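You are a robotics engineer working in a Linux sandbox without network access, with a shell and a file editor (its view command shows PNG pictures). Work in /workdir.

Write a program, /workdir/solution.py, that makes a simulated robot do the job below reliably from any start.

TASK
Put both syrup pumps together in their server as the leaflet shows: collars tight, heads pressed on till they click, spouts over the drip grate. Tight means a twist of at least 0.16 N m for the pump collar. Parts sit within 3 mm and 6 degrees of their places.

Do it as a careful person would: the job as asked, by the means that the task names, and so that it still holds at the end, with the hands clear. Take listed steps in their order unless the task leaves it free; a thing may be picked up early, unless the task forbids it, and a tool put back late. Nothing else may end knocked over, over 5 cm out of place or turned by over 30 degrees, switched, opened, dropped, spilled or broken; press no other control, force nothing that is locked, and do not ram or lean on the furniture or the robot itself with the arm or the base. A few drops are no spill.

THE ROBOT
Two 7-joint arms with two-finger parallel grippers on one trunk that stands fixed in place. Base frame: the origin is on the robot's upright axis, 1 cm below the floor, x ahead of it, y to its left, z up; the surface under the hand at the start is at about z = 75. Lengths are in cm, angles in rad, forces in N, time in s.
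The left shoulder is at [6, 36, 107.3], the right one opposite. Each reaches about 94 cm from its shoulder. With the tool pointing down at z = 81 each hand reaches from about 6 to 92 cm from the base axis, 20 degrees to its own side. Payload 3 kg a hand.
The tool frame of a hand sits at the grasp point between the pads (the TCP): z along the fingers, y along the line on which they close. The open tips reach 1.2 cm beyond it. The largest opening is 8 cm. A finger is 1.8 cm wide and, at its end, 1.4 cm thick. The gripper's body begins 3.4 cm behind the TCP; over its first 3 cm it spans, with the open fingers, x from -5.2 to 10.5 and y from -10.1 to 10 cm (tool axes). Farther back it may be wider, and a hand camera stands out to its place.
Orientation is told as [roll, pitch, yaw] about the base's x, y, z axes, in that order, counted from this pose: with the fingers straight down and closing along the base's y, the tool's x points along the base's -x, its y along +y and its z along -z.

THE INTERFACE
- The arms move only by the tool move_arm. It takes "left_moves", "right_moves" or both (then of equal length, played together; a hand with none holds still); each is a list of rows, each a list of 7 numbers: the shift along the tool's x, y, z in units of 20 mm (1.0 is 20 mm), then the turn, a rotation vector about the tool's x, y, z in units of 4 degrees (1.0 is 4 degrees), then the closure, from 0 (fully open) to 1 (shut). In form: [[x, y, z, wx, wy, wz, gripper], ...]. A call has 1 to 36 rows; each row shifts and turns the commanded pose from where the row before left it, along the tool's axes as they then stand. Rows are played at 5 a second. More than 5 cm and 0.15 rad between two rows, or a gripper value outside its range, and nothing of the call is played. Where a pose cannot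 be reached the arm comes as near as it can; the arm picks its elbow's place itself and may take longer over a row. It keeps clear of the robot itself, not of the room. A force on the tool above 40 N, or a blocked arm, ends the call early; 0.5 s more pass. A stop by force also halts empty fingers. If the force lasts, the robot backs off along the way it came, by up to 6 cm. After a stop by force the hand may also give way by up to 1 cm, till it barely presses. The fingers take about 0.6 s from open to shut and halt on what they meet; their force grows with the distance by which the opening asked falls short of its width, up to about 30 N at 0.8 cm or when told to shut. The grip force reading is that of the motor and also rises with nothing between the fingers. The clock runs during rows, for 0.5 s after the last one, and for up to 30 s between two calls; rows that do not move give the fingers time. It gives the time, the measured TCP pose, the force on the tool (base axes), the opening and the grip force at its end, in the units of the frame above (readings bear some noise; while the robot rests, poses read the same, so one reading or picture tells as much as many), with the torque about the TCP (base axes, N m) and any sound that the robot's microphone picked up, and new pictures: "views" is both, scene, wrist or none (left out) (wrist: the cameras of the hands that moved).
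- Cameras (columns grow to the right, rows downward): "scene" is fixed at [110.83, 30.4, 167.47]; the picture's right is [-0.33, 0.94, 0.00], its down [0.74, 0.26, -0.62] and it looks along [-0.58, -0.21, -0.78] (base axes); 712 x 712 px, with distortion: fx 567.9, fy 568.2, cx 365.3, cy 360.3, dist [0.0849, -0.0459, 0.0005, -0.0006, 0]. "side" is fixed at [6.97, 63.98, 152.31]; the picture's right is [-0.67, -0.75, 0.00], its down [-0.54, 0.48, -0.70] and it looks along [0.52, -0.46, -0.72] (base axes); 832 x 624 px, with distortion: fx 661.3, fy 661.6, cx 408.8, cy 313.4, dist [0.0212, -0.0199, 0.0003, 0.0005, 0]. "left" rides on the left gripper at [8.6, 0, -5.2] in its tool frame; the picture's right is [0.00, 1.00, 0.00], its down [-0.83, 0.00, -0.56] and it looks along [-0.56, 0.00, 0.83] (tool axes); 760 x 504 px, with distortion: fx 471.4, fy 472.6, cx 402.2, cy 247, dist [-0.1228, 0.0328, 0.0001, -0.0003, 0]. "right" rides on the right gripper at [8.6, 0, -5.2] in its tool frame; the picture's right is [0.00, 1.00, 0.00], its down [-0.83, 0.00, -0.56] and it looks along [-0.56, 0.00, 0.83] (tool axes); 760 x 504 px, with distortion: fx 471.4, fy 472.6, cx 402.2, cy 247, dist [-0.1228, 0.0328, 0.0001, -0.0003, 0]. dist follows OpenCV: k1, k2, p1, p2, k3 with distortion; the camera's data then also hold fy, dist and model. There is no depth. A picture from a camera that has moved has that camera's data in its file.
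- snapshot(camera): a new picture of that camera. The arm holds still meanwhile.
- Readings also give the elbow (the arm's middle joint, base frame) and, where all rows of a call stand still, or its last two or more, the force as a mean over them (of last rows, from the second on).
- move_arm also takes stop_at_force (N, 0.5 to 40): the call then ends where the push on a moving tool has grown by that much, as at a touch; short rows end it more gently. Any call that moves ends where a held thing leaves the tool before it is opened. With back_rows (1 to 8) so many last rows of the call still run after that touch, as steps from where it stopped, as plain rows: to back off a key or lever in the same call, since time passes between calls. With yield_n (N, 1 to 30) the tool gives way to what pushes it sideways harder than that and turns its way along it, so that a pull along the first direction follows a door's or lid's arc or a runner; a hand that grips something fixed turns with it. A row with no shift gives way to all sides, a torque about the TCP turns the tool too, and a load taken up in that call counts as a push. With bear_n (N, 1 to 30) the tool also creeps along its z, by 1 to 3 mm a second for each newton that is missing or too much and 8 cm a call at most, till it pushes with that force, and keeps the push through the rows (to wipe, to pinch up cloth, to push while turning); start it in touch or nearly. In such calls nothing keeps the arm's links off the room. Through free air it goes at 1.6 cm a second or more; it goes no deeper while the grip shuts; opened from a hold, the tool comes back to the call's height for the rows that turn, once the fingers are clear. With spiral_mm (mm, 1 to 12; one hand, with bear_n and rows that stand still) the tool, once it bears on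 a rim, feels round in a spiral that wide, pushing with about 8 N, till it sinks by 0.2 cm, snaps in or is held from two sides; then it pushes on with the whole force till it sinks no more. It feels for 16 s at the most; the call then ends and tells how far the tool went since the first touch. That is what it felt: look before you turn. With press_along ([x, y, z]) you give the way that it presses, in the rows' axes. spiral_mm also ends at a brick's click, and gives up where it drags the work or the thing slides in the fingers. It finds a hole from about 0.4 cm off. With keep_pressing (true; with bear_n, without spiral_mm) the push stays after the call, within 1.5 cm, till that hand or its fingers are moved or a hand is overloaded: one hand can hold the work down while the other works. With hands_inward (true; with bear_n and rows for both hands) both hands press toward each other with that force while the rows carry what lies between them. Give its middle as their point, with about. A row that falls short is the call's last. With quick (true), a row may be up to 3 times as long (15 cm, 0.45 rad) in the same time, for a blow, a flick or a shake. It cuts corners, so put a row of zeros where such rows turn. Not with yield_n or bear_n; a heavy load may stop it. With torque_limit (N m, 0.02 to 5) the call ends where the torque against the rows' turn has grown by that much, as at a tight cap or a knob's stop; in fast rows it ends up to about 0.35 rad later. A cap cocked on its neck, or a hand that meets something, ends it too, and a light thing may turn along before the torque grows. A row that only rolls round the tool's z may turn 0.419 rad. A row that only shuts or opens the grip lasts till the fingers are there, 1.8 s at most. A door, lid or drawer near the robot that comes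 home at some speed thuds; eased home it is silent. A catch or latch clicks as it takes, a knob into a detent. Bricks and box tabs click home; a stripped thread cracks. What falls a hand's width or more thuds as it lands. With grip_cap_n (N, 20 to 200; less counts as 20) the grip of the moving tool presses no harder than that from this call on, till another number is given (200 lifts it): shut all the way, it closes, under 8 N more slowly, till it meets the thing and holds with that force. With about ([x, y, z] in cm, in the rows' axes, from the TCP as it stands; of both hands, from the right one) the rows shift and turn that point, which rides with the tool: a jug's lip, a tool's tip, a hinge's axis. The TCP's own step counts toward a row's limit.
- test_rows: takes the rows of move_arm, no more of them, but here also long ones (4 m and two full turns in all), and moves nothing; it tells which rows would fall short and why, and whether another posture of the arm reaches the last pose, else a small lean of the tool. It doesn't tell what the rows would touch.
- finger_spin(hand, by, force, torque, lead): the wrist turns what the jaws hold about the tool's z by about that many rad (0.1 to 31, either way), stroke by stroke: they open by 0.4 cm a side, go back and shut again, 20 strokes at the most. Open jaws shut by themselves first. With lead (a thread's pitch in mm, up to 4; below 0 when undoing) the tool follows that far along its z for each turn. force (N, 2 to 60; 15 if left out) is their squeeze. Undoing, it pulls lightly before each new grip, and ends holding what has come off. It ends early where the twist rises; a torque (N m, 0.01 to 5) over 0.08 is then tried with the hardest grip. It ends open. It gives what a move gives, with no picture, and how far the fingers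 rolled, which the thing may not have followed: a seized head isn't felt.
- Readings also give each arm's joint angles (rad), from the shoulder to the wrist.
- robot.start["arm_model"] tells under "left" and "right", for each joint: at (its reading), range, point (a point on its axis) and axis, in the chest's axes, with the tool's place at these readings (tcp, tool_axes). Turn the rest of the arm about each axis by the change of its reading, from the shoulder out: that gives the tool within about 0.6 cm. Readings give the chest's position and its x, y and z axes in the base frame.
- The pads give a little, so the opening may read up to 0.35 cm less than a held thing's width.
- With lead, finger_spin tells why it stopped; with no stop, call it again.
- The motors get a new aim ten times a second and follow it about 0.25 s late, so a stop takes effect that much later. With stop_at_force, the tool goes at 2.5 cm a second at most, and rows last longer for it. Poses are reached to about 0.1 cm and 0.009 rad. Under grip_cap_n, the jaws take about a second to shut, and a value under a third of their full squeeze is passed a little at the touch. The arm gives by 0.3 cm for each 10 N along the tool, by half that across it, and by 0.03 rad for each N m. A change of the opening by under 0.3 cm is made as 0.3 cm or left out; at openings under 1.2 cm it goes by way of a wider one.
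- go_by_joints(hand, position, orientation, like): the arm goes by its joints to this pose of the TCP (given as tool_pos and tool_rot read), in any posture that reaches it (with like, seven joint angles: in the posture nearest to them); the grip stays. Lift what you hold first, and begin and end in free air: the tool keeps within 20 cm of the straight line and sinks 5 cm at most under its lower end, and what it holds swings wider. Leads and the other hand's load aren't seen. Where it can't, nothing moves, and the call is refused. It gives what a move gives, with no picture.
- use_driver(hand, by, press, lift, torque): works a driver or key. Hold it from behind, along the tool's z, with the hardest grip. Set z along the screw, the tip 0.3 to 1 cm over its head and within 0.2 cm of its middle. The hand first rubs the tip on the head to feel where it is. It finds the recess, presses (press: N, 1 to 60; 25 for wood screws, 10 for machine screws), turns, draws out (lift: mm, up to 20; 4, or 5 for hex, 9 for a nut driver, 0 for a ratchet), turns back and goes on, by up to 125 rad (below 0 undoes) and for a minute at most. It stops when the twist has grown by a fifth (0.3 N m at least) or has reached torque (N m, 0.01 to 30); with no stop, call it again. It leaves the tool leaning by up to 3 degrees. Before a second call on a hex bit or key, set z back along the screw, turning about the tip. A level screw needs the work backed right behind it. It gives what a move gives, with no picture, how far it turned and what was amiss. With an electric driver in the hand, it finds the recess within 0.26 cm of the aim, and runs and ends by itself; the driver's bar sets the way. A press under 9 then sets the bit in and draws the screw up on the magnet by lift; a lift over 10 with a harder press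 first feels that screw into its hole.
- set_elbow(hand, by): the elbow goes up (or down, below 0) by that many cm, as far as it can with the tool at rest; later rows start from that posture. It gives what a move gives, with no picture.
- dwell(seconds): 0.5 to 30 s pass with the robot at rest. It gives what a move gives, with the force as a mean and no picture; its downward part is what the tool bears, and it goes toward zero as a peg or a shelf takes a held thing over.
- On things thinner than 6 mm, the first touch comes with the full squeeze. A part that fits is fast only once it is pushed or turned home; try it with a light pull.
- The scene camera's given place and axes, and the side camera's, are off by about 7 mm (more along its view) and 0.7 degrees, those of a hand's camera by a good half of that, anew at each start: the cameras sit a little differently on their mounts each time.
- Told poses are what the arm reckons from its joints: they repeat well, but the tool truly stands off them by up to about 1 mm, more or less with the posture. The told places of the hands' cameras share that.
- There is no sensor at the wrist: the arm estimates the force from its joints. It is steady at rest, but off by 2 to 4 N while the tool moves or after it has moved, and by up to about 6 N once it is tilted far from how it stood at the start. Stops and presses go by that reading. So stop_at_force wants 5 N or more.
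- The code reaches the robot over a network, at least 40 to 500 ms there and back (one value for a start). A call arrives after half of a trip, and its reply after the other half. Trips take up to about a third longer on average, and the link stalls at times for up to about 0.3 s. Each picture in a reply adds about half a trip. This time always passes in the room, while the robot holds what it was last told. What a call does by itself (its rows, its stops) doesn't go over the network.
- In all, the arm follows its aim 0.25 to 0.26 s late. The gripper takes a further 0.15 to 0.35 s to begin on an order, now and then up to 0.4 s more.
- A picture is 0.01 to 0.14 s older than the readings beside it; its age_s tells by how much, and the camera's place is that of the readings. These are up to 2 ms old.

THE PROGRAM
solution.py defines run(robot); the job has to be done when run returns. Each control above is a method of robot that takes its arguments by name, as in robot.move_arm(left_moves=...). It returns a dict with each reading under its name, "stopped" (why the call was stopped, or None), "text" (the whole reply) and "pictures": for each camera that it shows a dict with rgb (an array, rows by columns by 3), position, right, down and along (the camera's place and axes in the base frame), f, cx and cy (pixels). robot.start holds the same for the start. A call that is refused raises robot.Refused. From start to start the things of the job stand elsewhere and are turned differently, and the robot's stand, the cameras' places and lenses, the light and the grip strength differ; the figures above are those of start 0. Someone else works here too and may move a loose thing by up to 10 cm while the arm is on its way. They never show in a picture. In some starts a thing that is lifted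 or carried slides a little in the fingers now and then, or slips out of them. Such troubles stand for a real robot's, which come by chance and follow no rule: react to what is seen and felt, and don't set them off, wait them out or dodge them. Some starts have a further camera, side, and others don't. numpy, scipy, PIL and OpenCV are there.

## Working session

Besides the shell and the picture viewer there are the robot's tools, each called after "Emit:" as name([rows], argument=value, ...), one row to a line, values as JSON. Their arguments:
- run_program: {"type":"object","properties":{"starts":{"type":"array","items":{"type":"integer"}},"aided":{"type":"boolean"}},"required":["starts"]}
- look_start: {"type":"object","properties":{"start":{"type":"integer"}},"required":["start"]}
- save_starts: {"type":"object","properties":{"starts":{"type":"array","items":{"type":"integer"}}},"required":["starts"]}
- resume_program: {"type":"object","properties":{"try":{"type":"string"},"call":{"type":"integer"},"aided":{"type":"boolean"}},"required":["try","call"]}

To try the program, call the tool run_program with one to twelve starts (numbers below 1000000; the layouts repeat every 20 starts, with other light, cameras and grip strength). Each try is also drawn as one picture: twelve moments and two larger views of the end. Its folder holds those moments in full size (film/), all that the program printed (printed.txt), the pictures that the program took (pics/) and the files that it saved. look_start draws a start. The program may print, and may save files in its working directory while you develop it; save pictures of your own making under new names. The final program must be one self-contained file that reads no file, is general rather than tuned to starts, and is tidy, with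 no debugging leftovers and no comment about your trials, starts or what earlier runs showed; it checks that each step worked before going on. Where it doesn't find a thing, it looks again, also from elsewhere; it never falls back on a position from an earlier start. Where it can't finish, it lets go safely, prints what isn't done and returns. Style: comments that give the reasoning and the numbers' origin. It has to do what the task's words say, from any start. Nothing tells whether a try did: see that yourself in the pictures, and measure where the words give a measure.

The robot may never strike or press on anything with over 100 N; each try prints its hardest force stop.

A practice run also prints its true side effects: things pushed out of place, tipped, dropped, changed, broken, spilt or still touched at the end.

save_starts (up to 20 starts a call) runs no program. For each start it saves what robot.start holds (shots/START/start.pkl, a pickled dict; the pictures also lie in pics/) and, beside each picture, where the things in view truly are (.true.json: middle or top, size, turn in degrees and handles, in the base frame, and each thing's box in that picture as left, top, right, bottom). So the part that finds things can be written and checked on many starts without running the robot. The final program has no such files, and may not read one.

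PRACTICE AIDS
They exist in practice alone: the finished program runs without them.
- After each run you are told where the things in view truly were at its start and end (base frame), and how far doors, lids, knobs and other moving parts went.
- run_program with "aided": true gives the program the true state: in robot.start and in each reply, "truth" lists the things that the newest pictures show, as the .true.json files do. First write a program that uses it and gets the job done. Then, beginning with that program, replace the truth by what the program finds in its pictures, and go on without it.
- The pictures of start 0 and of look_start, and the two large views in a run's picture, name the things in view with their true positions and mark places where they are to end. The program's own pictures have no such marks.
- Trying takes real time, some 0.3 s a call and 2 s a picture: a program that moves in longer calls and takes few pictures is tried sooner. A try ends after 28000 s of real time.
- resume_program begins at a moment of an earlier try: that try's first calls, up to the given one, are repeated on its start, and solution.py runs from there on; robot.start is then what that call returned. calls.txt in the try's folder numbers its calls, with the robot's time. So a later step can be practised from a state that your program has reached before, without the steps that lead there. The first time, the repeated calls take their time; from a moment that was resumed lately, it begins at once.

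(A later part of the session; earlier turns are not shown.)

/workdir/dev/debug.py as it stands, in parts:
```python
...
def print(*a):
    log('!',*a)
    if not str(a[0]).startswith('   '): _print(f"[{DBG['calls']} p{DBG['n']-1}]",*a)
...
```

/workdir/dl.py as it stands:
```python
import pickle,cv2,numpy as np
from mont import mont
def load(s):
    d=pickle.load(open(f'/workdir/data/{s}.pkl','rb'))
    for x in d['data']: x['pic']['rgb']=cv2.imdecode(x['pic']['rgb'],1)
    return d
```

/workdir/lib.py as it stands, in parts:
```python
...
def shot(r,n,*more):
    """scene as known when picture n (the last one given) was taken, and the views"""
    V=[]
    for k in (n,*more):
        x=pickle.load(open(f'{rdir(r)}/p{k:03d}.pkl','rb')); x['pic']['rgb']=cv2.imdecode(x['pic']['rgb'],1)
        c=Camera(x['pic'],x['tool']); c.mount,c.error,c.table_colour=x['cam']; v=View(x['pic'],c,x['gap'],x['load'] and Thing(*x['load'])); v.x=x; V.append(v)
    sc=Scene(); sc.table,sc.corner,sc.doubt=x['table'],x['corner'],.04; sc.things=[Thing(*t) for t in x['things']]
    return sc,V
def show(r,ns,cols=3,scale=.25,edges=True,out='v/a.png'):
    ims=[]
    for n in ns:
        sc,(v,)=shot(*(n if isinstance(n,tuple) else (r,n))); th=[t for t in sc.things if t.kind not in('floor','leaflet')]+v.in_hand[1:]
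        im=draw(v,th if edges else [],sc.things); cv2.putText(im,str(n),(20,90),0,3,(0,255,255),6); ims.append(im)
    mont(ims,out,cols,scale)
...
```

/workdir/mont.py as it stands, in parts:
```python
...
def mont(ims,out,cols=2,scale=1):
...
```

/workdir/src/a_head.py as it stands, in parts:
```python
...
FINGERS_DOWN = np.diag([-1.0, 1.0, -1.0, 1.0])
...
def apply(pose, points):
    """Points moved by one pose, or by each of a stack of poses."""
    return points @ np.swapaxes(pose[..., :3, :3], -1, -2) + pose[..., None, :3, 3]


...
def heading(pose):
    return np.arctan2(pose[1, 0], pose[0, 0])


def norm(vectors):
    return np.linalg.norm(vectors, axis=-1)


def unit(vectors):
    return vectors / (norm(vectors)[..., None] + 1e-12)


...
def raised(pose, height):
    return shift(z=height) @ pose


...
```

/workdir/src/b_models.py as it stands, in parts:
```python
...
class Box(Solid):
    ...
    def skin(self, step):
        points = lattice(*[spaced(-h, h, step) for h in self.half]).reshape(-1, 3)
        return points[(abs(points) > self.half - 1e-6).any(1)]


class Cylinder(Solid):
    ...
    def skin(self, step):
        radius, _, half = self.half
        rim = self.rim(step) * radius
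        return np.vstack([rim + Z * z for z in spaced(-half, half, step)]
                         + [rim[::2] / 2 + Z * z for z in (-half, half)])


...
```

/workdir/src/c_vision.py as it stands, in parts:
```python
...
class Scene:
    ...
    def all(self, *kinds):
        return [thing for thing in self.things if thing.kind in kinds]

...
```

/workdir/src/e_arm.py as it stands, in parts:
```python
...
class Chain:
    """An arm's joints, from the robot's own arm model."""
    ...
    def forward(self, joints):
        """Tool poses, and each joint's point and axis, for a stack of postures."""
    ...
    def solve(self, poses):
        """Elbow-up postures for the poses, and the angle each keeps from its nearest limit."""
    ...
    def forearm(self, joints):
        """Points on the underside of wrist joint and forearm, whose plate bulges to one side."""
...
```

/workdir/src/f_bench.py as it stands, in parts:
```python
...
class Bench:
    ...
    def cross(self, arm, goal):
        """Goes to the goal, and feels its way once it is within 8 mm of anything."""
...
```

```bash
cd /workdir; python3 t94.py 060 | tail -7; grep -B16 -A2 "did not go in" runs/060_start161/log.txt | cut -c1-170; echo; awk '/collar is no longer/,/\[683 /' runs/060_start166/log.txt | grep -v ' q3 ' | cut -c1-170 | head -60
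```

```text
grate 10 [ 0.04  0.03 -0.  ] [0.07 0.07 0.  ] [0.12 0.14 0.14 0.19] 0
barrel 20 [-0.03  0.01 -0.  ] [0.05 0.07 0.  ] [0.12 0.12 0.14 0.16] 0
ball 20 [-0.04  0.01  0.01] [0.05 0.07 0.03] [0.12 0.14 0.14 0.16] 42
spring 20 [-0.03 -0.   -0.02] [0.06 0.1  0.04] [0.14 0.21 0.22 0.22] 180
plunger 20 [-0.01  0.02 -0.  ] [0.05 0.05 0.  ] [0.1  0.11 0.11 0.12] 1
collar 20 [-0.03  0.01 -0.03] [0.05 0.07 0.04] [0.13 0.13 0.15 0.17] 0
head 20 [-0.01  0.04 -0.  ] [0.06 0.06 0.04] [0.14 0.15 0.16 0.17] 2
[187 p43] pick barrel left [34.07 46.32 73.66] lean 0.2 
[196 p45]   . l  stop7 z 11.38 off [ 0.05  0.03 -0.08] F [-0.1 -2.   0.1] gap 4.58   
[197 p45]   . l  grip200 z 11.38 off [ 0.05  0.03 -0.08] F [ 0.  -1.8  0. ] gap 3.38   
[197 p45] picked barrel [-0.09  0.05  0.05] a-0.1 t0/0 32.8
[197 p45] way barrel (33, [3, 3, 3, 5, 5, 14, 14, 14, 14])
[198 p45]   q3 0.012 0.234 [-0.03 -0.01  0.06]
[200 p45]   q3 0.234 0.384 [0.04 0.1  0.24]
[203 p46] server [-0.03  0.03  0.04] a0.2 t0/0 0.87
[203 p46] load barrel None [-0.06 -0.02  0.05] a-0.5 t0/0 -> [-0.07 -0.03  0.06] a-0.5 t0/0
[206 p47] server [-0.01  0.03  0.04] a0.2 t0/0 0.84
[206 p47] load barrel None [0.02 0.01 0.08] a0.1 t0/0 -> [0.02 0.01 0.08] a0.1 t0/0
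[208 p47]   . l  stop7 z 14.66 off [0.08 0.11 0.02] F [-0.6 -1.8 -0.3] gap 3.38   
[209 p47]   . l  stop7 z 13.66 off [0.02 0.08 0.52] F [-0.1  0.8 -1.1] gap 3.38  STOP 8 /8 
[210 p47]   . l  stop7 z 13.63 off [-0.    0.05  0.49] F [-1.4  0.1 -0.9] gap 3.38  STOP 3 /3 
[211 p47]   . l  bear10 z 13.49 off [-0.07  0.03 -0.14] F [-6.3 -0.2  8.1] gap 3.38   
[212 p47]   . l  bear4 z 13.49 off [-0.07  0.04 -0.14] F [-2.9 -1.2  2.3] gap 3.38   
[212 p47] ! barrel: the barrel did not go in
[212 p47] put_down barrel
[212 p47] way barrel (17, [14, 14, 14, 14, 5])

[559 p100] ! collar: the collar is no longer between the fingers
[570 p103] found collar p101 [63.1  15.07  1.11] [-0.   -0.03 -0.07] a0.0 t180/180
[570 p103] push server left [-2.    0.03  0.  ] 0.0
[576 p104]   . l  stop7 z 10.91 off [0.01 0.03 0.01] F [-0.2  0.6 -0.6] gap 0.0   
[577 p104]   . l  stop33 z 11.01 off [0.68 0.06 0.11] F [17.5  1.3 -4.2] gap 0.0   
[589 p107] found server p105 [47.8  16.64  5.6 ] [-0.    0.04 -0.07] a0.4 t0/0
[589 p107] ! collar: the server was pushed, so that the collar can be taken
[590 p107] push collar left [-0. -8.  0.] 0.6
[597 p108]   . l  stop7 z 1.7 off [ 0.02  0.01 -0.01] F [ 0.6  0.7 -0.8] gap 0.0   
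[598 p108]   . l  stop7 z 1.59 off [ 0.06  0.12 -0.12] F [-0.4  1.6 -1.2] gap 0.0   
[599 p108]   . l  stop7 z 1.66 off [ 0.09  0.2  -0.05] F [ 0.7  1.8 -1.6] gap 0.0   
[610 p111] found collar p109 [64.13  7.68  1.11] -
[610 p111] ! collar: the collar was pushed, so that the collar can be taken
[611 p111] pick collar right [64.13  7.68 76.13] lean 0.0 
[624 p113]   . r  stop7 z 2.89 off [0.03 0.1  1.29] F [-1.   0.3 -1.6] gap 5.9  stopped in row 11 (right hand): the arm was blocked (forearm on something outside); the co
[625 p113]   . r  stop7 z 3.11 off [0.46 0.52 1.51] F [-0.3  1.8 -0.7] gap 5.9  stopped in row 3 (right hand): the arm was blocked (forearm on something outside); the com
[625 p113] ! collar: the right hand met something on its way down
[625 p113] pick collar right [64.1   7.67 76.13] lean 0.0 
[636 p115]   . r  stop7 z 3.21 off [0.38 0.47 1.61] F [0.1 0.8 0.2] gap 5.9  stopped in row 12 (right hand): the arm was blocked (forearm on something outside); the comma
[637 p115]   . r  stop7 z 3.41 off [0.79 0.81 1.81] F [-0.2  0.3 -0.4] gap 5.9  stopped in row 4 (right hand): the arm was blocked (forearm on something outside); the com
[637 p115] ! collar: the right hand met something on its way down
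[637 p115] pick collar left [64.15  7.68 76.13] lean 0.6 
[651 p117]   . l  stop7 z 2.03 off [ 0.06 -0.    0.13] F [ 0.7  0.7 -0.6] gap 5.9   
[652 p117]   . l  grip200 z 1.95 off [ 0.02 -0.01  0.05] F [ 1.   0.5 -0.8] gap 4.44   
[652 p117] picked collar [-0.02  0.06  0.07] a0.0 t180/180 40.7
[652 p117] put_down collar
[652 p117] way collar (26, [6, 6, 11, 13, 12, 12, 12])
[656 p118] load collar None [-0.   -0.   -0.01] a0.0 t180/180 -> [-0.14 -0.01  0.17] a0.0 t180/180
[658 p118]   . l  stop7 z 1.96 off [-0.02 -0.01 -0.02] F [ 0.2  1.  -0.4] gap 4.44   
[659 p118] ! collar: the collar was put down to be taken anew
[659 p118] pick collar left [62.   -4.   76.13] lean 1.0 
[670 p120]   . l  stop7 z 2.54 off [-0.03 -0.04  0.03] F [-0.7  2.   0.3] gap 5.74   
[671 p120]   . l  grip200 z 2.47 off [-0.03 -0.03 -0.04] F [-1.   2.2  0.5] gap 4.4   
[671 p120] picked collar [-0.03 -0.01  0.07] a0.0 t180/180 40.7
[671 p120] put_down collar
[671 p120] way collar (37, [20, 20, 20, 20, 19, 19, 18, 10, 4, 7])
[678 p121] load collar None [-0.04  0.01  0.09] a0.0 t90/90 -> [-0.05 -0.05  0.12] a0.0 t90/90
[680 p121]   . l  stop7 z 2.78 off [-0.04 -0.02  0.12] F [ 0.3 -0.1  2.9] gap 4.4   
[681 p121] ! collar: the collar was put down to be taken anew
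[681 p121] pick collar left [74.55 40.95 76.22] lean 0.4 lies
[692 p123]   . l  stop7 z 2.32 off [0.04 0.04 0.02] F [-0.5  1.1  0.7] gap 5.98   
[693 p123]   . l  grip200 z 2.32 off [0.04 0.03 0.02] F [-0.6  0.9  0.7] gap 4.49   
[693 p123] picked collar [-0.06 -0.01  0.11] a0.0 t90/90 40.7
[693 p123] way collar (30, [5, 5, 14, 14, 14, 19, 21, 21])
[699 p124] server [-0.05  0.05  0.07] a0.4 t0/0 [-0.   -0.02  0.17] a0.5 t0/0 0.75
[699 p124] load collar None [-0.09 -0.01  0.08] a0.0 t0/0 -> [-0.01 -0.03  0.05] a0.0 t0/0
[702 p125] server [-0.04  0.06  0.1 ] a0.4 t0/0 [-0.04  0.03  0.09] a0.5 t0/0 0.76
[702 p125] load collar None [0.03 0.   0.03] a0.0 t1/1 -> [ 0.06 -0.    0.  ] a0.0 t1/1
[704 p125]   . l  stop7 z 15.47 off [-0.02 -0.05 -0.07] F [ 0.6  2.6 -2.3] gap 4.49   
[713 p127] server [ 0.01 -0.04  0.07] a0.3 t0/0 [0.02 0.03 0.07] a0.2 t0/0 0.79
[713 p127] inspect collar [-0.    0.    0.89] [0.   0.   3.14] [0.02 0.04 0.01] a0.0 t0/0 [12.58 14.78]
[718 p128] server [0.01 0.03 0.1 ] a0.3 t0/0 [-0.05 -0.01  0.05] a0.2 t0/0 0.85
[720 p128]   . l  stop7 z 13.67 off [0.02 0.02 0.03] F [ 0.8  1.9 -0.3] gap 5.79   
[722 p128]   . l  grip24 z 13.65 off [0.03 0.01 0.01] F [ 0.1  1.7 -1.5] gap 4.49   
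[725 p128] twist 0.06
[727 p128]   . l  grip24 z 13.65 off [-0.05  0.07  0.01] F [ 0.9  1.2 -1.9] gap 4.47   
[730 p128] twist 0.06
[732 p128]   . l  grip24 z 13.63 off [-0.02  0.01 -0.01] F [-0.4  2.3 -2.3] gap 4.47   
[735 p128] twist 0.13
[737 p128]   . l  grip24 z 13.61 off [-0.    0.07 -0.03] F [ 0.3  1.2 -2.3] gap 4.44   
```

```bash
cd /workdir && cat dev/debug.py; awk '/\[610 /,/\[638 /' runs/060_start166/log.txt | cut -c1-250; ls runs/060_start166/film | head -20
```

```text
# ---- debugging wrappers (never part of the final file)
import pickle,time,traceback
np.set_printoptions(precision=2,suppress=True,linewidth=200)
DBG=dict(truth=[],n=0,calls=0,job=None)
def _kind(t): return {'syrup server':'server','drip grate':'grate','valve ball':'ball','drying board':'board','wrapped waffle':'waffle','applesauce cup':'cup'}.get(t['name'],t['name'].replace('pump ',''))
def _true(th):
    c=[t for t in DBG['truth'] if _kind(t)==th.kind]
    if not c: return None,None
    m=th.middle if th.kind!='ball' else th.position+Z*.8
    t=min(c,key=lambda t:norm(m-t['centre'])); return m-t['centre'],t
def _e(th,axes=np.eye(3)):
    e,t=_true(th)
    if t is None: return '-'
    per=RESTS[th.kind][0][1]; a=np.degrees(wrap(heading(th.pose)-np.radians(t['yaw']),per)) if per else 0
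    return f"{e@axes} a{a:.1f} t{t['tilt']}/{np.degrees(np.arccos(min(1,th.pose[2,2]))):.0f}"
def log(*a): open('log.txt','a').write(f"[{DBG['calls']} p{DBG['n']-1}] "+' '.join(map(str,a))+'\n')
_print=print
def print(*a):
    log('!',*a)
    if not str(a[0]).startswith('   '): _print(f"[{DBG['calls']} p{DBG['n']-1}]",*a)
def wrap_(cls,name):
    def deco(f):
        old=getattr(cls,name); setattr(cls,name,lambda self,*a,**k:f(old,self,*a,**k))
    return deco
@wrap_(Arm,'picture')
def _(old,self):
    r=self.robot.snapshot(camera=self.hand); DBG['truth']=r.get('truth') or []; p=r['pictures'][self.hand]; j=DBG['job']; DBG['calls']+=1
    if j:
        q=dict(p); q['rgb']=cv2.imencode('.png',p['rgb'])[1]; sc=j.scene
        pickle.dump(dict(pic=q,truth=DBG['truth'],hand=self.hand,tool=self.pose,gap=self.gap,load=self.load and (self.load.kind,self.load.pose),cam=(self.camera.mount,self.camera.error,self.camera.table_colour),table=sc.table,corner=sc.corner,things=[(t.kind,t.pose,None,t.fitted) for t in sc.things],extra=getattr(sc,'extra',None)),open(f"p{DBG['n']:03d}.pkl",'wb'))
    DBG['n']+=1
    return p
@wrap_(Arm,'command')
def _(old,self,control,aim,**k):
    DBG['calls']+=1; h0=self.heard; t='EXC'
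    try:
        t=old(self,control,aim,**k); return t
    finally:
        o={a:b for a,b in k.items() if a in('stop_at_force','bear_n','torque_limit','grip_cap_n')}
        if t or o or self.heard!=h0: log('  .',self.hand[0],'J' if 'like' in k else '',*[f'{a[:4]}{b}' for a,b in o.items()],'z',round(self.pose[2,3]-DBG['job'].scene.table,2),'off',(self.pose-aim)[:3,3],'F',self.reading('force'),'gap',self.gap,self.heard[len(h0):],(t or '')[:150] if 'was asked' not in (t or '') and 'amount asked' not in (t or '') or DBG.get('full') else 'STOP'+t[14:17]+'/'+str(len(k[self.hand+'_moves'])),self.reading('joint angles') if t and 'short' in t else '')
@wrap_(Handling,'pick')
def _(old,self,part,arm,pose):
    log('pick',part.kind,arm.hand,part.position,'lean',lean_of(pose).round(1),'lies'*int(part.lies)); old(self,part,arm,pose); log('picked',part.kind,_e(part,arm.pose[:3,:3]),arm.reading('grip_force'))
@wrap_(Handling,'measure_load')
def _(old,self,arm,view):
    A=view.tool[:3,:3]; e0=_e(view.in_hand[-1],A); u=old(self,arm,view); log('load',arm.load.kind,u and round(u,2),e0,'->',_e(view.in_hand[-1],A)); return u
@wrap_(Job,'measure_server')
def _(old,self,views,place):
    old(self,views,place); A=views[-1].tool[:3,:3]; log('server',_e(self.scene.server,A),*[_e(b,A) for b in self.fitted(place,'barrel')],round(self.scene.support([self.scene.server],views),2))
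@wrap_(Job,'inspect')
def _(old,self,part,*a):
    r=old(self,part,*a); e,t=_true(part); log('inspect',part.kind,r[:3,3],rotation_vector(r),_e(part,self.scene.server.pose[:3,:3]),t and np.array(t['foot_top_z'])-self.scene.table); return r
@wrap_(Job,'press')
def _(old,self,part,*a):
    r=old(self,part,*a); log('press',part.kind,round(r,2)); return r
@wrap_(Job,'finish_grate')
def _(old,self,part):
    try: old(self,part)
    finally: e,t=_true(part); log('grate',_e(part,self.scene.server.pose[:3,:3]),t and np.array(t['foot_top_z'])-self.scene.table)
@wrap_(Handling,'put_down')
def _(old,self,arm,*a): log('put_down',arm.load.kind); old(self,arm,*a)
@wrap_(Job,'complete')
def _(old,self,kind,place):
    sc=self.scene; log('=====',kind,place,self.arms[0].readings['clock'])
    pickle.dump(dict(table=sc.table,corner=sc.corner,things=[(t.kind,t.pose,None,t.fitted) for t in sc.things],cams=[(a.camera.error,a.camera.table_colour,a.opening,a in self.parked) for a in self.arms],step=(kind,place)),open(f"state{DBG['calls']}.pkl",'wb'))
    if DBG.get('skip') and DBG['skip']!=(kind,place): return
    DBG['skip']=None
    if kind==UNTIL: raise Failed('until')
    old(self,kind,place)
@wrap_(Bench,'find_everything')
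def _(old,self):
    DBG['job']=self
    if RESUME:
        r=pickle.loads(RESUME); sc=self.scene; sc.table,sc.corner,sc.doubt=r['table'],r['corner'],.04; sc.things=[Thing(*t) for t in r['things']]; DBG['skip']=r['step']
        for a,(e,c,o,p) in zip(self.arms,r['cams']):
            a.camera.error,a.camera.table_colour,a.opening=e,c,o
            if p: self.parked.add(a)
    else: old(self)
    log('table',self.scene.table)
@wrap_(Handling,'seek')
def _(old,self,thing):
    n=DBG['n']
    try: old(self,thing); log('found',thing.kind,f'p{n}',thing.middle-Z*self.scene.table,_e(thing))
    except Lost: log('LOST',thing.kind,f'p{n}'); raise
@wrap_(Handling,'push')
def _(old,self,thing,arm,path): log('push',thing.kind,arm.hand,(path[-1]-path[0])[:3,3],lean_of(path[0]).round(1)); old(self,thing,arm,path)
@wrap_(Job,'turn_collar')
def _(old,self,*a): r=old(self,*a); log('twist',round(r,2)); return r
@wrap_(Job,'locate_grate')
def _(old,self,*a): r=old(self,*a); log('rest',r[:3,3]); return r
@wrap_(Bench,'low_way')
def _(old,self,arm,goal):
    r=old(self,arm,goal); log('way',arm.load.kind,r and (len(r),np.array([(p@arm.load.pose)[2,3]-self.scene.table for p in r[::4]]).round().astype(int).tolist())); return r
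@wrap_(Arm,'follow')
def _(old,self,poses):
    q=self.reading('joint angles')[2]; old(self,poses)
    if len(poses)>9 and self.load: log('  q3',q,self.reading('joint angles')[2],(self.pose-poses[-1])[:3,3])
[610 p111] found collar p109 [64.13  7.68  1.11] -
[610 p111] ! collar: the collar was pushed, so that the collar can be taken
[611 p111] pick collar right [64.13  7.68 76.13] lean 0.0 
[624 p113]   . r  stop7 z 2.89 off [0.03 0.1  1.29] F [-1.   0.3 -1.6] gap 5.9  stopped in row 11 (right hand): the arm was blocked (forearm on something outside); the commanded pose is now the measured one 
[625 p113]   . r  stop7 z 3.11 off [0.46 0.52 1.51] F [-0.3  1.8 -0.7] gap 5.9  stopped in row 3 (right hand): the arm was blocked (forearm on something outside); the commanded pose is now the measured one 
[625 p113] ! collar: the right hand met something on its way down
[625 p113] pick collar right [64.1   7.67 76.13] lean 0.0 
[636 p115]   . r  stop7 z 3.21 off [0.38 0.47 1.61] F [0.1 0.8 0.2] gap 5.9  stopped in row 12 (right hand): the arm was blocked (forearm on something outside); the commanded pose is now the measured one 
[637 p115]   . r  stop7 z 3.41 off [0.79 0.81 1.81] F [-0.2  0.3 -0.4] gap 5.9  stopped in row 4 (right hand): the arm was blocked (forearm on something outside); the commanded pose is now the measured one 
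[637 p115] ! collar: the right hand met something on its way down
[637 p115] pick collar left [64.15  7.68 76.13] lean 0.6 
[651 p117]   . l  stop7 z 2.03 off [ 0.06 -0.    0.13] F [ 0.7  0.7 -0.6] gap 5.9   
[652 p117]   . l  grip200 z 1.95 off [ 0.02 -0.01  0.05] F [ 1.   0.5 -0.8] gap 4.44   
[652 p117] picked collar [-0.02  0.06  0.07] a0.0 t180/180 40.7
[652 p117] put_down collar
[652 p117] way collar (26, [6, 6, 11, 13, 12, 12, 12])
[653 p117]   q3 -0.007 0.061 [-0.05 -0.06 -0.06]
[654 p117]   q3 0.061 0.04 [ 0.    0.03 -0.12]
[656 p118] load collar None [-0.   -0.   -0.01] a0.0 t180/180 -> [-0.14 -0.01  0.17] a0.0 t180/180
[658 p118]   . l  stop7 z 1.96 off [-0.02 -0.01 -0.02] F [ 0.2  1.  -0.4] gap 4.44   
[659 p118] ! collar: the collar was put down to be taken anew
[659 p118] pick collar left [62.   -4.   76.13] lean 1.0 
[670 p120]   . l  stop7 z 2.54 off [-0.03 -0.04  0.03] F [-0.7  2.   0.3] gap 5.74   
[671 p120]   . l  grip200 z 2.47 off [-0.03 -0.03 -0.04] F [-1.   2.2  0.5] gap 4.4   
[671 p120] picked collar [-0.03 -0.01  0.07] a0.0 t180/180 40.7
[671 p120] put_down collar
[671 p120] way collar (37, [20, 20, 20, 20, 19, 19, 18, 10, 4, 7])
[672 p120]   q3 -0.028 0.091 [ 0.07 -0.03  0.02]
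[673 p120]   q3 0.091 0.332 [ 0.14 -0.    0.02]
[678 p121] load collar None [-0.04  0.01  0.09] a0.0 t90/90 -> [-0.05 -0.05  0.12] a0.0 t90/90
[680 p121]   . l  stop7 z 2.78 off [-0.04 -0.02  0.12] F [ 0.3 -0.1  2.9] gap 4.4   
[681 p121] ! collar: the collar was put down to be taken anew
[681 p121] pick collar left [74.55 40.95 76.22] lean 0.4 lies
[692 p123]   . l  stop7 z 2.32 off [0.04 0.04 0.02] F [-0.5  1.1  0.7] gap 5.98   
[693 p123]   . l  grip200 z 2.32 off [0.04 0.03 0.02] F [-0.6  0.9  0.7] gap 4.49   
[693 p123] picked collar [-0.06 -0.01  0.11] a0.0 t90/90 40.7
[693 p123] way collar (30, [5, 5, 14, 14, 14, 19, 21, 21])
[694 p123]   q3 -0.127 0.319 [-0.08  0.01 -0.08]
[696 p123]   q3 0.318 0.513 [-0.09  0.11 -0.02]
[699 p124] server [-0.05  0.05  0.07] a0.4 t0/0 [-0.   -0.02  0.17] a0.5 t0/0 0.75
[699 p124] load collar None [-0.09 -0.01  0.08] a0.0 t0/0 -> [-0.01 -0.03  0.05] a0.0 t0/0
[702 p125] server [-0.04  0.06  0.1 ] a0.4 t0/0 [-0.04  0.03  0.09] a0.5 t0/0 0.76
[702 p125] load collar None [0.03 0.   0.03] a0.0 t1/1 -> [ 0.06 -0.    0.  ] a0.0 t1/1
[704 p125]   . l  stop7 z 15.47 off [-0.02 -0.05 -0.07] F [ 0.6  2.6 -2.3] gap 4.49   
[713 p127] server [ 0.01 -0.04  0.07] a0.3 t0/0 [0.02 0.03 0.07] a0.2 t0/0 0.79
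[713 p127] inspect collar [-0.    0.    0.89] [0.   0.   3.14] [0.02 0.04 0.01] a0.0 t0/0 [12.58 14.78]
[718 p128] server [0.01 0.03 0.1 ] a0.3 t0/0 [-0.05 -0.01  0.05] a0.2 t0/0 0.85
[720 p128]   . l  stop7 z 13.67 off [0.02 0.02 0.03] F [ 0.8  1.9 -0.3] gap 5.79   
[722 p128]   . l  grip24 z 13.65 off [0.03 0.01 0.01] F [ 0.1  1.7 -1.5] gap 4.49   
[725 p128] twist 0.06
[727 p128]   . l  grip24 z 13.65 off [-0.05  0.07  0.01] F [ 0.9  1.2 -1.9] gap 4.47   
[730 p128] twist 0.06
[732 p128]   . l  grip24 z 13.63 off [-0.02  0.01 -0.01] F [-0.4  2.3 -2.3] gap 4.47   
[735 p128] twist 0.13
[737 p128]   . l  grip24 z 13.61 off [-0.    0.07 -0.03] F [ 0.3  1.2 -2.3] gap 4.44   
[740 p128] twist 0.04
[742 p128]   . l  grip24 z 13.6 off [-0.04  0.06 -0.04] F [-0.4  0.6 -2.1] gap 4.44   
[745 p128] twist -0.03
[747 p128]   . l  grip24 z 13.7 off [-0.01  0.03  0.06] F [-0.8  0.8 -2.8] gap 4.44   
[750 p128] twist 0.07
[752 p128]   . l  grip24 z 13.51 off [-0.03  0.02 -0.13] F [ 0.4  1.6 -2. ] gap 4.44   
[755 p128] twist -0.12
[757 p128]   . l  grip24 z 13.64 off [-0.04 -0.02 -0.  ] F [ 0.2  1.7 -1.6] gap 4.42   
[760 p128] twist 0.01
[762 p128]   . l  grip24 z 13.6 off [ 0.01  0.05 -0.04] F [ 0.6  1.  -3.5] gap 4.42   
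[765 p128] twist 0.15
[767 p128]   . l  grip24 z 13.59 off [ 0.03  0.02 -0.05] F [-0.3  0.3 -1.4] gap 4.51   
[770 p128] twist 0.62
[772 p128]   . l  grip24 z 13.61 off [-0.06  0.03 -0.03] F [ 2.3 -1.2 -3.6] gap 4.44   
[775 p128] twist 0.6
[782 p130] server [ 0.01 -0.05  0.07] a0.3 t0/0 [0.01 0.01 0.07] a0.2 t0/0 0.82
[782 p130] inspect collar [ 0.    0.   -0.02] [0.   0.   3.14] [ 0.    0.01 -0.  ] a0.0 t0/0 [11.68 13.88]
[782 p130] ===== head (-5.6, 3.7) 1416.5
[782 p130] pick head left [47.78 55.39 73.92] lean 0.2 
[792 p132]   . l  stop7 z 1.87 off [-0.03  0.08 -0.09] F [ 1.1 -0.3 -0.1] gap 4.73   
[793 p132]   . l  grip200 z 1.9 off [-0.02  0.08 -0.06] F [ 1.  -0.3 -0.2] gap 3.41   
[793 p132] picked head [-0.01  0.06  0.08] a-0.0 t1/0 40.9
[793 p132] way head (28, [3, 3, 3, 15, 16, 20, 21])
[794 p132]   q3 -0.079 0.059 [-0.11 -0.05  0.01]
[795 p132]   q3 0.059 0.201 [-0.12 -0.03  0.11]
[798 p133] server [-0.02  0.06  0.07] a0.3 t0/0 [ 0.01 -0.02  0.07] a-0.9 t0/0 0.6
[798 p133] load head None [-0.01  0.07  0.01] a-0.8 t0/0 -> [-0.02  0.02 -0.04] a-0.1 t0/0
[801 p134] server [-0.03  0.04  0.07] a0.3 t0/0 [ 0.   -0.03  0.07] a-0.9 t0/0 0.59
[801 p134] load head None [-0.05  0.01 -0.09] a0.4 t1/0 -> [-0.04  0.02 -0.09] a0.3 t1/0
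[803 p134]   . l  stop7 z 19.94 off [ 0.08 -0.05  1.  ] F [ 0.4  0.9 -0.4] gap 3.41  STOP 9 /12 
[804 p134]   . l  stop7 z 19.8 off [ 0.02 -0.06  0.86] F [ 0.9  1.2 -1.8] gap 3.41  STOP 3 /5 
[805 p134]   . l  bear29 z 19.15 off [ 0.17 -0.11 -0.65] F [-5.9  3.2 28.3] gap 3.41 snap  
[806 p134]   . l  bear4 z 19.15 off [ 0.03 -0.06 -0.65] F [1.7 0.7 3.1] gap 3.41   
[814 p136] server [0.05 0.02 0.07] a0.3 t0/0 [-0.04  0.07  0.07] a-0.3 t0/0 0.66
[814 p136] inspect head [ 0.02 -0.1   0.14] [ 0.  0. -0.] [-0.01  0.03 -0.03] a0.3 t0/0 [17.18 20.08]
[814 p136] ===== head (5.6, 3.7) 1472.5
[814 p136] pick head right [34.03 25.11 73.92] lean 0.0 
[828 p138]   . r  stop7 z 1.79 off [ 0.    0.06 -0.01] F [ 1.5 -0.9 -1. ] gap 4.71   
[829 p138]   . r  grip200 z 1.81 off [0.   0.06 0.01] F [ 1.7 -0.9 -1.2] gap 3.37   
[829 p138] picked head [-0.07  0.05  0.08] a-0.2 t1/0 40.8
[829 p138] way head (37, [17, 17, 17, 17, 16, 16, 17, 20, 21, 21])
[830 p138]   q3 -0.01 0.009 [ 0.05 -0.05 -0.1 ]
[831 p138]   q3 0.009 -0.024 [ 0.01  0.03 -0.  ]
[834 p139] server [0.04 0.06 0.07] a0.3 t0/0 [0.02 0.01 0.07] a0.2 t0/0 0.8
[834 p139] load head None [-0.06  0.02  0.03] a-0.5 t1/0 -> [-0.05  0.01  0.01] a0.5 t1/0
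[837 p140] server [0.01 0.05 0.07] a0.3 t0/0 [-0.02 -0.    0.07] a0.2 t0/0 0.84
[837 p140] load head None [-0.03  0.04 -0.02] a0.2 t1/0 -> [-0.04  0.03 -0.01] a0.2 t1/0
[839 p140]   . r  stop7 z 19.74 off [0.06 0.07 0.84] F [ 0.3  0.9 -0.6] gap 3.37  STOP 10/12 
[840 p140]   . r  stop7 z 19.69 off [0.1  0.1  0.79] F [-0.5 -0.5 -0.5] gap 3.37  STOP 4 /5 
[841 p140]   . r  bear29 z 19.04 off [ 0.2   0.2  -0.65] F [-4.1 -5.7 28.6] gap 3.37 snap  
[842 p140]   . r  bear4 z 19.07 off [ 0.1   0.09 -0.62] F [-0.2 -0.9  3.9] gap 3.37   
[850 p142] server [-0.05  0.03  0.07] a0.2 t0/0 [-0.   -0.01  0.07] a0.2 t0/0 0.68
[850 p142] inspect head [ 0.01 -0.03  0.2 ] [0. 0. 0.] [-0.04  0.03  0.02] a0.4 t1/0 [17.18 20.18]
[850 p142] ===== head (-5.6, 3.7) 1538.0
[856 p144] server [0.04 0.04 0.07] a0.3 t0/0 [-0.04 -0.02  0.07] a-0.4 t0/0 0.66
[856 p144] inspect head [-0.   -0.07  0.25] [0. 0. 0.] [-0.02  0.02  0.07] a0.5 t0/0 [17.28 20.08]
[856 p144] ! Both pumps are put together.
00_0s.png
01_39s.png
02_116s.png
03_175s.png
04_246s.png
05_387s.png
06_540s.png
07_830s.png
08_974s.png
09_1138s.png
10_1400s.png
11_1556s.png
```

```bash
cd /workdir && sed -n 1,25p t10.py | cut -c1-200; cat src/d_space.py; ls shots | head -30 | tr '\n' ' '
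```

```text
# dry planning on the 20 layouts with an ideal robot
from lib import *
import lib,sys,time
class Fake:
    class Refused(Exception): pass
    def __init__(s,d): s.start=d['start']; s.d=d; s.n=0
    def snapshot(s,camera): return {'pictures':{camera:[x['pic'] for x in s.d['data'] if x['hand']==camera][0]}}
    move_arm=go_by_joints=dwell=set_elbow=None
def command(self,control,aim,**k):
    self.robot.n+=1; R=self.readings; h=self.hand; self.aim=aim
    R[h+'_tool_pos']=aim[:3,3]; R[h+'_tool_rot']=Rotation.from_matrix((aim@FINGERS_DOWN)[:3,:3]).as_euler('xyz')
    R[h+'_finger_gap']=self.opening or getattr(self,'w',0); q,sl=self.chain.solve(aim[None]); R[h+'_joint angles']=q[0]; R[h+'_ft_torque']=[0,0,.5*(self.opening==0)]
    if sl[0]<0: print('   UNREACHABLE',aim[:3,3])
Arm.command=command; Arm.spans=lambda s,k:True
class V0:
    def __init__(s,a): s.tool=a.pose; s.eye=(a.pose@CAMERA)[:3,3]
Arm.view=lambda s:V0(s); Scene.vanished=lambda s,v:[]; Scene.fit=lambda *a,**k:1; Handling.measure_load=lambda *a:1
p0=Handling.pick; LOG=[]
def pick(s,part,arm,pose): arm.w=PARTS[part.kind].width; LOG.append(f'{part.kind[:3]}{arm.hand[0].upper()}{lean_of(pose):.1f}'); p0(s,part,arm,pose)
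Handling.pick=pick; Handling.check_way_up=lambda *a:0
_p=print
lib.print=lambda *a,**k:None if str(a[0]).startswith('   ') else _p(*a,**k)
r0=Job.press; Job.press=lambda s,*a:r0(s,*a)*0; Job.miss=lambda s,p:None
s0=Job.plan_stroke
def ps(s,*a): r=s0(s,*a); LOG.append(f'[{r[0].hand[0]}{len(r[1])}]'); return r
# ---------------------------------------------------------------- free space

class HeightMap:
    """The tops of the known things. What lies above it can also be reached from straight above."""

    CELL = 0.2
    CORNER = np.array([-10.0, -100.0])
    CELLS = (700, 1000)

    def __init__(self, things, table, ceiling=None):
        self.table = table
        self.tops = np.full(self.CELLS, ceiling or -np.inf, np.float32)
        self.grown = {}
        for thing in things:
            outline = apply(thing.pose, lattice(*thing.bounds.T).reshape(-1, 3))
            (i0, j0), (i1, j1) = self.cell(outline.min(0)), self.cell(outline.max(0))
            cells = lattice(np.arange(i0, i1 + 1), np.arange(j0, j1 + 1)).reshape(-1, 2)
            sky = np.c_[self.CORNER + cells * self.CELL, np.full(len(cells), 200.0)]
            depth = cast([thing], sky, np.tile(-Z, (len(cells), 1)))[0]
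            self.tops[tuple(cells.T)] = np.maximum(self.tops[tuple(cells.T)], 200 - depth)

    def cell(self, points):
        index = np.rint((points[..., :2] - self.CORNER) / self.CELL).astype(int)
        return tuple(np.clip(index[..., k], 0, self.CELLS[k] - 1) for k in (0, 1))

    def height(self, points, margin=0.0):
        """The highest top within `margin` of each point; -inf over the bare table."""
        if margin not in self.grown:
            size = 2 * round(margin / self.CELL) + 1
            disc = cv2.getStructuringElement(cv2.MORPH_ELLIPSE, (size, size))
            self.grown[margin] = cv2.dilate(self.tops, disc)
        return self.grown[margin][self.cell(points)]

    def lift_needed(self, clouds, margin):
        """How far each cloud of points has to rise to keep `margin` from every thing."""
        return (self.height(clouds, margin) + margin - clouds[..., 2]).max(-1)

    def is_clear(self, clouds, margin):
        return self.lift_needed(clouds, margin).max() <= 0

    def clearance(self, clouds, over_table):
        """The room that each cloud has, in steps up to 2.4 cm; -1 where it meets something."""
        room = np.full(len(clouds), -1.0)
        alive = np.flatnonzero(clouds[..., 2].min(-1) > self.table + over_table)
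        for margin in (0.0, 0.2, 0.4, 0.8, 1.4, 2.4):
            alive = alive[self.lift_needed(clouds[alive], margin) <= 0]
            room[alive] = margin
        return room


0 1 10 11 12 13 14 15 16 17 18 19 2 3 4 5 6 7 8 9 
```

```bash
cd /workdir && cat > t101.py <<'E'
from lib import *
st=pickle.load(open('shots/6/start.pkl','rb'))
ch=Chain(st,'right')
for n in (113,115):
    sc,(v,)=shot('060_166',n)
    T=v.x['tool']; print(T, 'yaw',heading(T@FINGERS_DOWN))
    P=raised(T,sc.table+2.89-T[2,3])
    q,sl=ch.solve(P[None]); print(q,sl)
    _,pts,ax=ch.forward(q); print('elbow',pts[0,3],'wrist',pts[0,5],pts[0,6],'ax5',ax[0,5],'sense',ch.sense)
    F=ch.forearm(q)
    for t in sc.things:
        if t.kind in('leaflet','server','plunger'):
            S=apply(t.pose,skin(t.solids,.5)); d=norm(F[0][:,None]-S[None]); i,j=np.unravel_index(d.argmin(),d.shape)
            print(t.kind,t.position,np.degrees(heading(t.pose)).round(1),d.min().round(1),F[0][i],S[j],'to wrist',norm(S-pts[0,5]).min().round(1), 'rel', (S[j]-pts[0,5])@np.c_[ax[0,5]*ch.sense,unit(pts[0,3]-pts[0,5]),np.cross(ax[0,5]*ch.sense,unit(pts[0,3]-pts[0,5]))])
    print([ (t['name'],t['centre'],t['yaw'],t['size']) for t in v.x['truth'] if 'leaf' in t['name']], [t.middle for t in sc.all('leaflet')])
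E
python3 t101.py; python3 -c "
from lib import *
ims=[cv2.imread(f'runs/060_start166/film/{n}') for n in ('08_974s.png','09_1138s.png')]
mont(ims,'v/a.png',2,1)"; grep -E '^(623|624|625|636|637) ' runs/060_start166/calls.txt
```

```text
[[ 0.86 -0.51  0.   64.03]
 [-0.51 -0.86 -0.    7.7 ]
 [ 0.    0.   -1.   81.56]
 [ 0.    0.    0.    1.  ]] yaw 2.6109999999999998
[[ 0.65  0.96  0.    1.38 -0.    0.8  -1.96]] [0.75]
elbow [ 30.48 -17.54 118.51] wrist [56.98  2.43 97.51] [64.02  7.72 86.81] ax5 [-0.6  0.8 -0. ] sense 1.0
leaflet [80.1  -0.25 73.92] -94.3 17.1 [62.8   2.43 94.6 ] [77.62  1.44 86.15] to wrist 23.6 rel [-13.22 -19.5   -1.15]
server [47.8  16.64 73.92] -90.6 5.9 [52.76  8.01 91.  ] [52.83  8.13 85.13] to wrist 12.6 rel [  7.08  -6.72 -10.38]
plunger [51.57 22.2  83.67] -45.6 8.1 [52.76 13.83 94.59] [51.74 21.53 92.32] to wrist 20.5 rel [18.4  -8.95 -0.42]
plunger [51.38 10.96 83.67] -0.6 0.7 [50.11 10.67 92.19] [50.68 10.97 92.32] to wrist 10.8 rel [10.62 -2.86 -4.3 ]
[] [array([80.12, -0.25, 87.18])]
[[ 0.97  0.26  0.01 64.28]
 [ 0.26 -0.97 -0.    7.73]
 [ 0.    0.   -1.   81.53]
 [ 0.    0.    0.    1.  ]] yaw -2.878
[[ 0.64  0.97  0.    1.37 -0.01  0.79 -2.76]] [0.74]
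elbow [ 30.55 -17.54 118.36] wrist [57.15  2.43 97.48] [64.23  7.74 86.81] ax5 [-0.6  0.8 -0. ] sense 1.0
leaflet [80.1  -0.25 73.92] -94.3 16.9 [62.96  2.43 94.57] [77.62  1.44 86.15] to wrist 23.4 rel [-13.1  -19.38  -1.28]
server [47.8  16.64 73.92] -90.6 5.8 [52.92  8.02 90.95] [52.83  8.13 85.13] to wrist 12.6 rel [  7.19  -6.54 -10.43]
plunger [51.57 22.2  83.67] -45.6 8.1 [52.92 13.83 94.54] [51.74 21.53 92.32] to wrist 20.5 rel [18.5  -8.79 -0.47]
plunger [51.38 10.96 83.67] -0.6 0.5 [50.27 10.67 92.14] [50.77 10.62 92.32] to wrist 10.9 rel [10.39 -2.58 -4.41]
[('syrup pump leaflet', [80.0, -0.3, 87.3], -94.0, [42.0, 19.3, 26.5])] [array([80.12, -0.25, 87.18])]
623 1108.1 s move_arm
624 1110.8 s move_arm
625 1112.2 s move_arm
636 1131.5 s move_arm
637 1132.8 s move_arm
```

View /workdir/v/a.png

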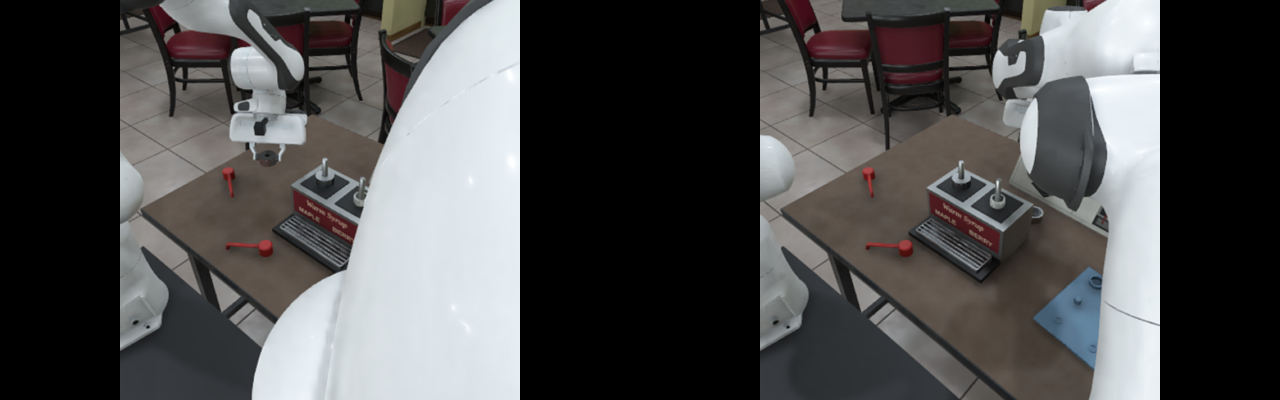

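```bash
cd /workdir && cat par.sh; (timeout 560 ./par.sh t10.py > data/t10_before.txt 2>&1; tail -25 data/t10_before.txt | cut -c1-220)
```

```text
#!/bin/bash
export OMP_NUM_THREADS=1 OPENBLAS_NUM_THREADS=1
python3 $1 0 1 2 3 4 5 6 7 8 9 > /tmp/a.txt 2>&1 &
python3 $1 10 11 12 13 14 15 16 17 18 19 > /tmp/b.txt 2>&1; wait; cat /tmp/a.txt /tmp/b.txt
Both pumps are put together.
8 graR0.2 barL0.0 barL0.0 balR0.2 balR0.0 sprR0.0 sprR0.0 pluL0.0 pluR0.0 colR0.0 [r17] colR0.6 [r15] heaR0.0 heaL0.2 357 calls 36 s
Both pumps are put together.
9 graL0.4 barL0.0 barL0.0 balL0.0 balR0.0 sprL0.0 sprL0.0 pluL0.0 pluR0.2 colL0.0 [l16] colL0.0 [l16] heaL0.2 heaR0.0 365 calls 37 s
Both pumps are put together.
10 graR0.2 barL0.0 barL0.0 barL0.0 balL0.0 balR0.0 sprL0.0 sprR0.2 pluR0.0 pluL0.0 colR0.0 [l17] colL0.4 [l18] heaR0.0 heaL0.4 384 calls 76 s
Both pumps are put together.
11 graL0.4 barL0.0 barL0.2 balL0.0 balL0.2 sprL0.0 sprL0.6 pluL0.0 pluL0.2 colL0.0 [l8] colL0.8 [l7] heaL0.2 heaL0.4 341 calls 33 s
Both pumps are put together.
12 graL0.4 barL0.0 barL0.0 balL0.0 balL0.0 sprL0.0 sprR0.0 pluR0.0 pluR0.0 colL0.0 [l16] colL0.2 [l17] heaR0.0 heaL0.2 358 calls 38 s
Both pumps are put together.
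13 graL0.2 barL0.0 barL0.0 balL0.2 balL0.4 sprL0.0 sprL0.0 pluL0.0 pluR0.0 colR0.0 [l14] colL0.0 [l17] heaL0.6 heaL0.8 365 calls 37 s
Both pumps are put together.
14 graR0.4 barL0.0 barL0.0 balL0.0 balR0.0 sprR0.0 sprL0.0 pluR0.0 pluR0.0 colL0.0 [l13] colL0.2 [l17] heaR0.0 heaL0.2 358 calls 38 s
Both pumps are put together.
15 barL0.0 graR0.2 barL0.0 barR0.0 balR0.4 balL0.6 sprR0.4 pluL0.0 sprR0.8 pluR0.0 pluR0.0 colL0.0 [l14] colL0.2 [l17] heaR0.2 heaL0.2 396 calls 51 s
Both pumps are put together.
16 graR0.2 barL0.0 barL0.0 balL0.0 balR0.0 sprR0.2 sprR0.2 pluL0.0 pluR0.2 colR0.0 [r16] colL0.2 [l15] heaR0.0 heaL0.0 357 calls 37 s
plunger: the plunger was put down to be taken anew
Both pumps are put together.
17 graL0.2 barL0.0 barL0.0 balL0.0 balR0.6 sprR0.4 sprL0.4 pluR0.0 pluL0.0 pluL0.9 colR0.0 [l15] colR0.0 [l15] heaR0.0 heaL0.2 379 calls 41 s
Both pumps are put together.
18 graR0.2 barL0.0 barL0.0 barL0.0 balL0.2 balR0.2 sprL0.0 sprL0.0 pluR0.0 pluR0.0 colR0.0 [r14] colR0.0 [l16] heaL0.0 heaR0.2 371 calls 68 s
Both pumps are put together.
19 graR0.2 barL0.0 barL0.0 balL0.0 balL0.2 sprL0.0 sprR0.0 pluL0.0 pluL0.2 colL0.0 [l17] colL0.2 [r18] heaL0.4 heaL0.4 349 calls 34 s
```

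```bash
cd /workdir && cat > t102.py <<'E'
from lib import *
for n in (47,48):
    sc,(v,)=shot('060_161',n)
    print(v.x['tool'],sc.table)
    for t in v.x['truth']:
        if 'barrel' in t['name'] or 'server' in t['name']: print(t['name'],t['centre'],t['tilt'],t['yaw'],t['foot_top_z'])
show('060_161',[46,47],cols=2,scale=.3,edges=False)
E
python3 t102.py; grep -A32 "did not go in" runs/060_start161/log.txt | cut -c1-150 | grep -v ' q3 '; grep -h -A3 "load barrel" runs/0[56]*/log.txt | grep -E "bear10" | wc -l;  grep -h "===== barrel" runs/0[56]*/log.txt | wc -l
```

```text
[[ 0.98  0.05 -0.2  49.65]
 [ 0.05 -1.   -0.01 12.01]
 [-0.2   0.   -0.98 97.38]
 [ 0.    0.    0.    1.  ]] 73.66365637172619
syrup server [53.6, 6.7, 79.3] 0 93.0 [73.7, 84.9]
pump barrel [49.6, 12.0, 91.9] 0 3.0 [86.1, 97.7]
pump barrel [50.3, 0.9, 81.3] 0 -177.0 [75.5, 87.1]
[[ 0.85 -0.5  -0.17 34.17]
 [-0.49 -0.87  0.1  15.94]
 [-0.2  -0.01 -0.98 89.99]
 [ 0.    0.    0.    1.  ]] 73.66365637172619
syrup server [53.6, 6.7, 79.3] 0 93.0 [73.7, 84.9]
pump barrel [34.4, 15.8, 84.5] 4 -30.0 [78.4, 90.6]
pump barrel [50.3, 0.9, 81.3] 0 -177.0 [75.5, 87.1]
[212 p47] ! barrel: the barrel did not go in
[212 p47] put_down barrel
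[212 p47] way barrel (17, [14, 14, 14, 14, 5])
[218 p48] load barrel None [-0.31 -0.05  0.17] a0.2 t4/0 -> [-0.03 -0.05  0.09] a-0.2 t4/4
[220 p48]   . l  stop7 z 11.38 off [ 0.07 -0.03  0.22] F [1.4 0.1 1.4] gap 3.38  STOP 9 /9 
[221 p48]   . l  stop7 z 11.38 off [ 0.07 -0.04  0.22] F [1.2 0.  1.5] gap 3.38  STOP 2 /2 
[223 p48] pick barrel right [34.   16.   73.66] lean 0.0 
[237 p50]   . r  stop7 z 11.26 off [ 0.01  0.05 -0.04] F [-1.1 -0.8  0.8] gap 4.69   
[238 p50]   . r  grip200 z 11.27 off [ 0.01  0.05 -0.03] F [-1.2 -1.   0.7] gap 3.38   
[238 p50] picked barrel [-0.01  0.03  0.03] a0.5 t0/0 32.7
[238 p50] way barrel (17, [14, 14, 14, 14, 14])
[242 p51] server [-0.01  0.06  0.03] a0.2 t0/0 0.84
[242 p51] load barrel None [-0.08  0.05  0.13] a-0.2 t0/0 -> [-0.03  0.04  0.09] a-0.1 t0/0
[245 p52] server [0.   0.03 0.03] a0.2 t0/0 0.88
[245 p52] load barrel None [0.02 0.03 0.08] a0.4 t0/0 -> [0.02 0.03 0.08] a0.4 t0/0
[247 p52]   . r  stop7 z 14.47 off [ 0.02  0.08 -0.01] F [ 0.  -0.6 -1.2] gap 3.38   
[248 p52]   . r  stop7 z 13.07 off [0.06 0.09 0.09] F [-1.  -1.1  1.5] gap 3.38   
[256 p54] server [-0.06 -0.02  0.03] a0.3 t0/0 [-0.11 -0.08  0.08] a0.1 t0/0 0.77
[256 p54] inspect barrel [ 0.   -0.    0.05] [-0.   -0.   -1.57] [ 0.09 -0.07 -0.03] a0.1 t0/0 [ 1.84 13.44]
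[256 p54] ===== ball (-5.6, 3.7) 545.1
[256 p54] pick ball left [ 35.14 -11.2   73.66] lean 0.0 
[270 p56]   . l  stop7 z 1.31 off [ 0.02 -0.01 -0.09] F [ 0.5 -0.7  1.3] gap 2.86   
[271 p56]   . l  grip200 z 1.31 off [-0.    0.   -0.09] F [ 0.5 -0.6  1.3] gap 1.43   
[271 p56] picked ball [-0.11  0.04  0.04] a0.0 t0/0 33.6
[271 p56] way ball (19, [9, 9, 12, 14, 14])
[275 p57] server [-0.02 -0.    0.03] a0.3 t0/0 [-0.06 -0.02  0.02] a0.1 t0/0 0.7
[275 p57] load ball None [-0.08  0.02  0.21] a0.0 t1/0 -> [-0.08  0.02  0.21] a0.0 t1/0
[278 p58] server [-0.03  0.02  0.03] a0.3 t0/0 [-0.07  0.    0.02] a0.1 t0/0 0.67
[278 p58] load ball None [-0.08 -0.01  0.15] a0.0 t1/0 -> [-0.08 -0.01  0.15] a0.0 t1/0
[280 p58]   . l  stop7 z 15.26 off [0.01 0.02 0.  ] F [-0.1 -0.5  0. ] gap 1.43   
0
58
```

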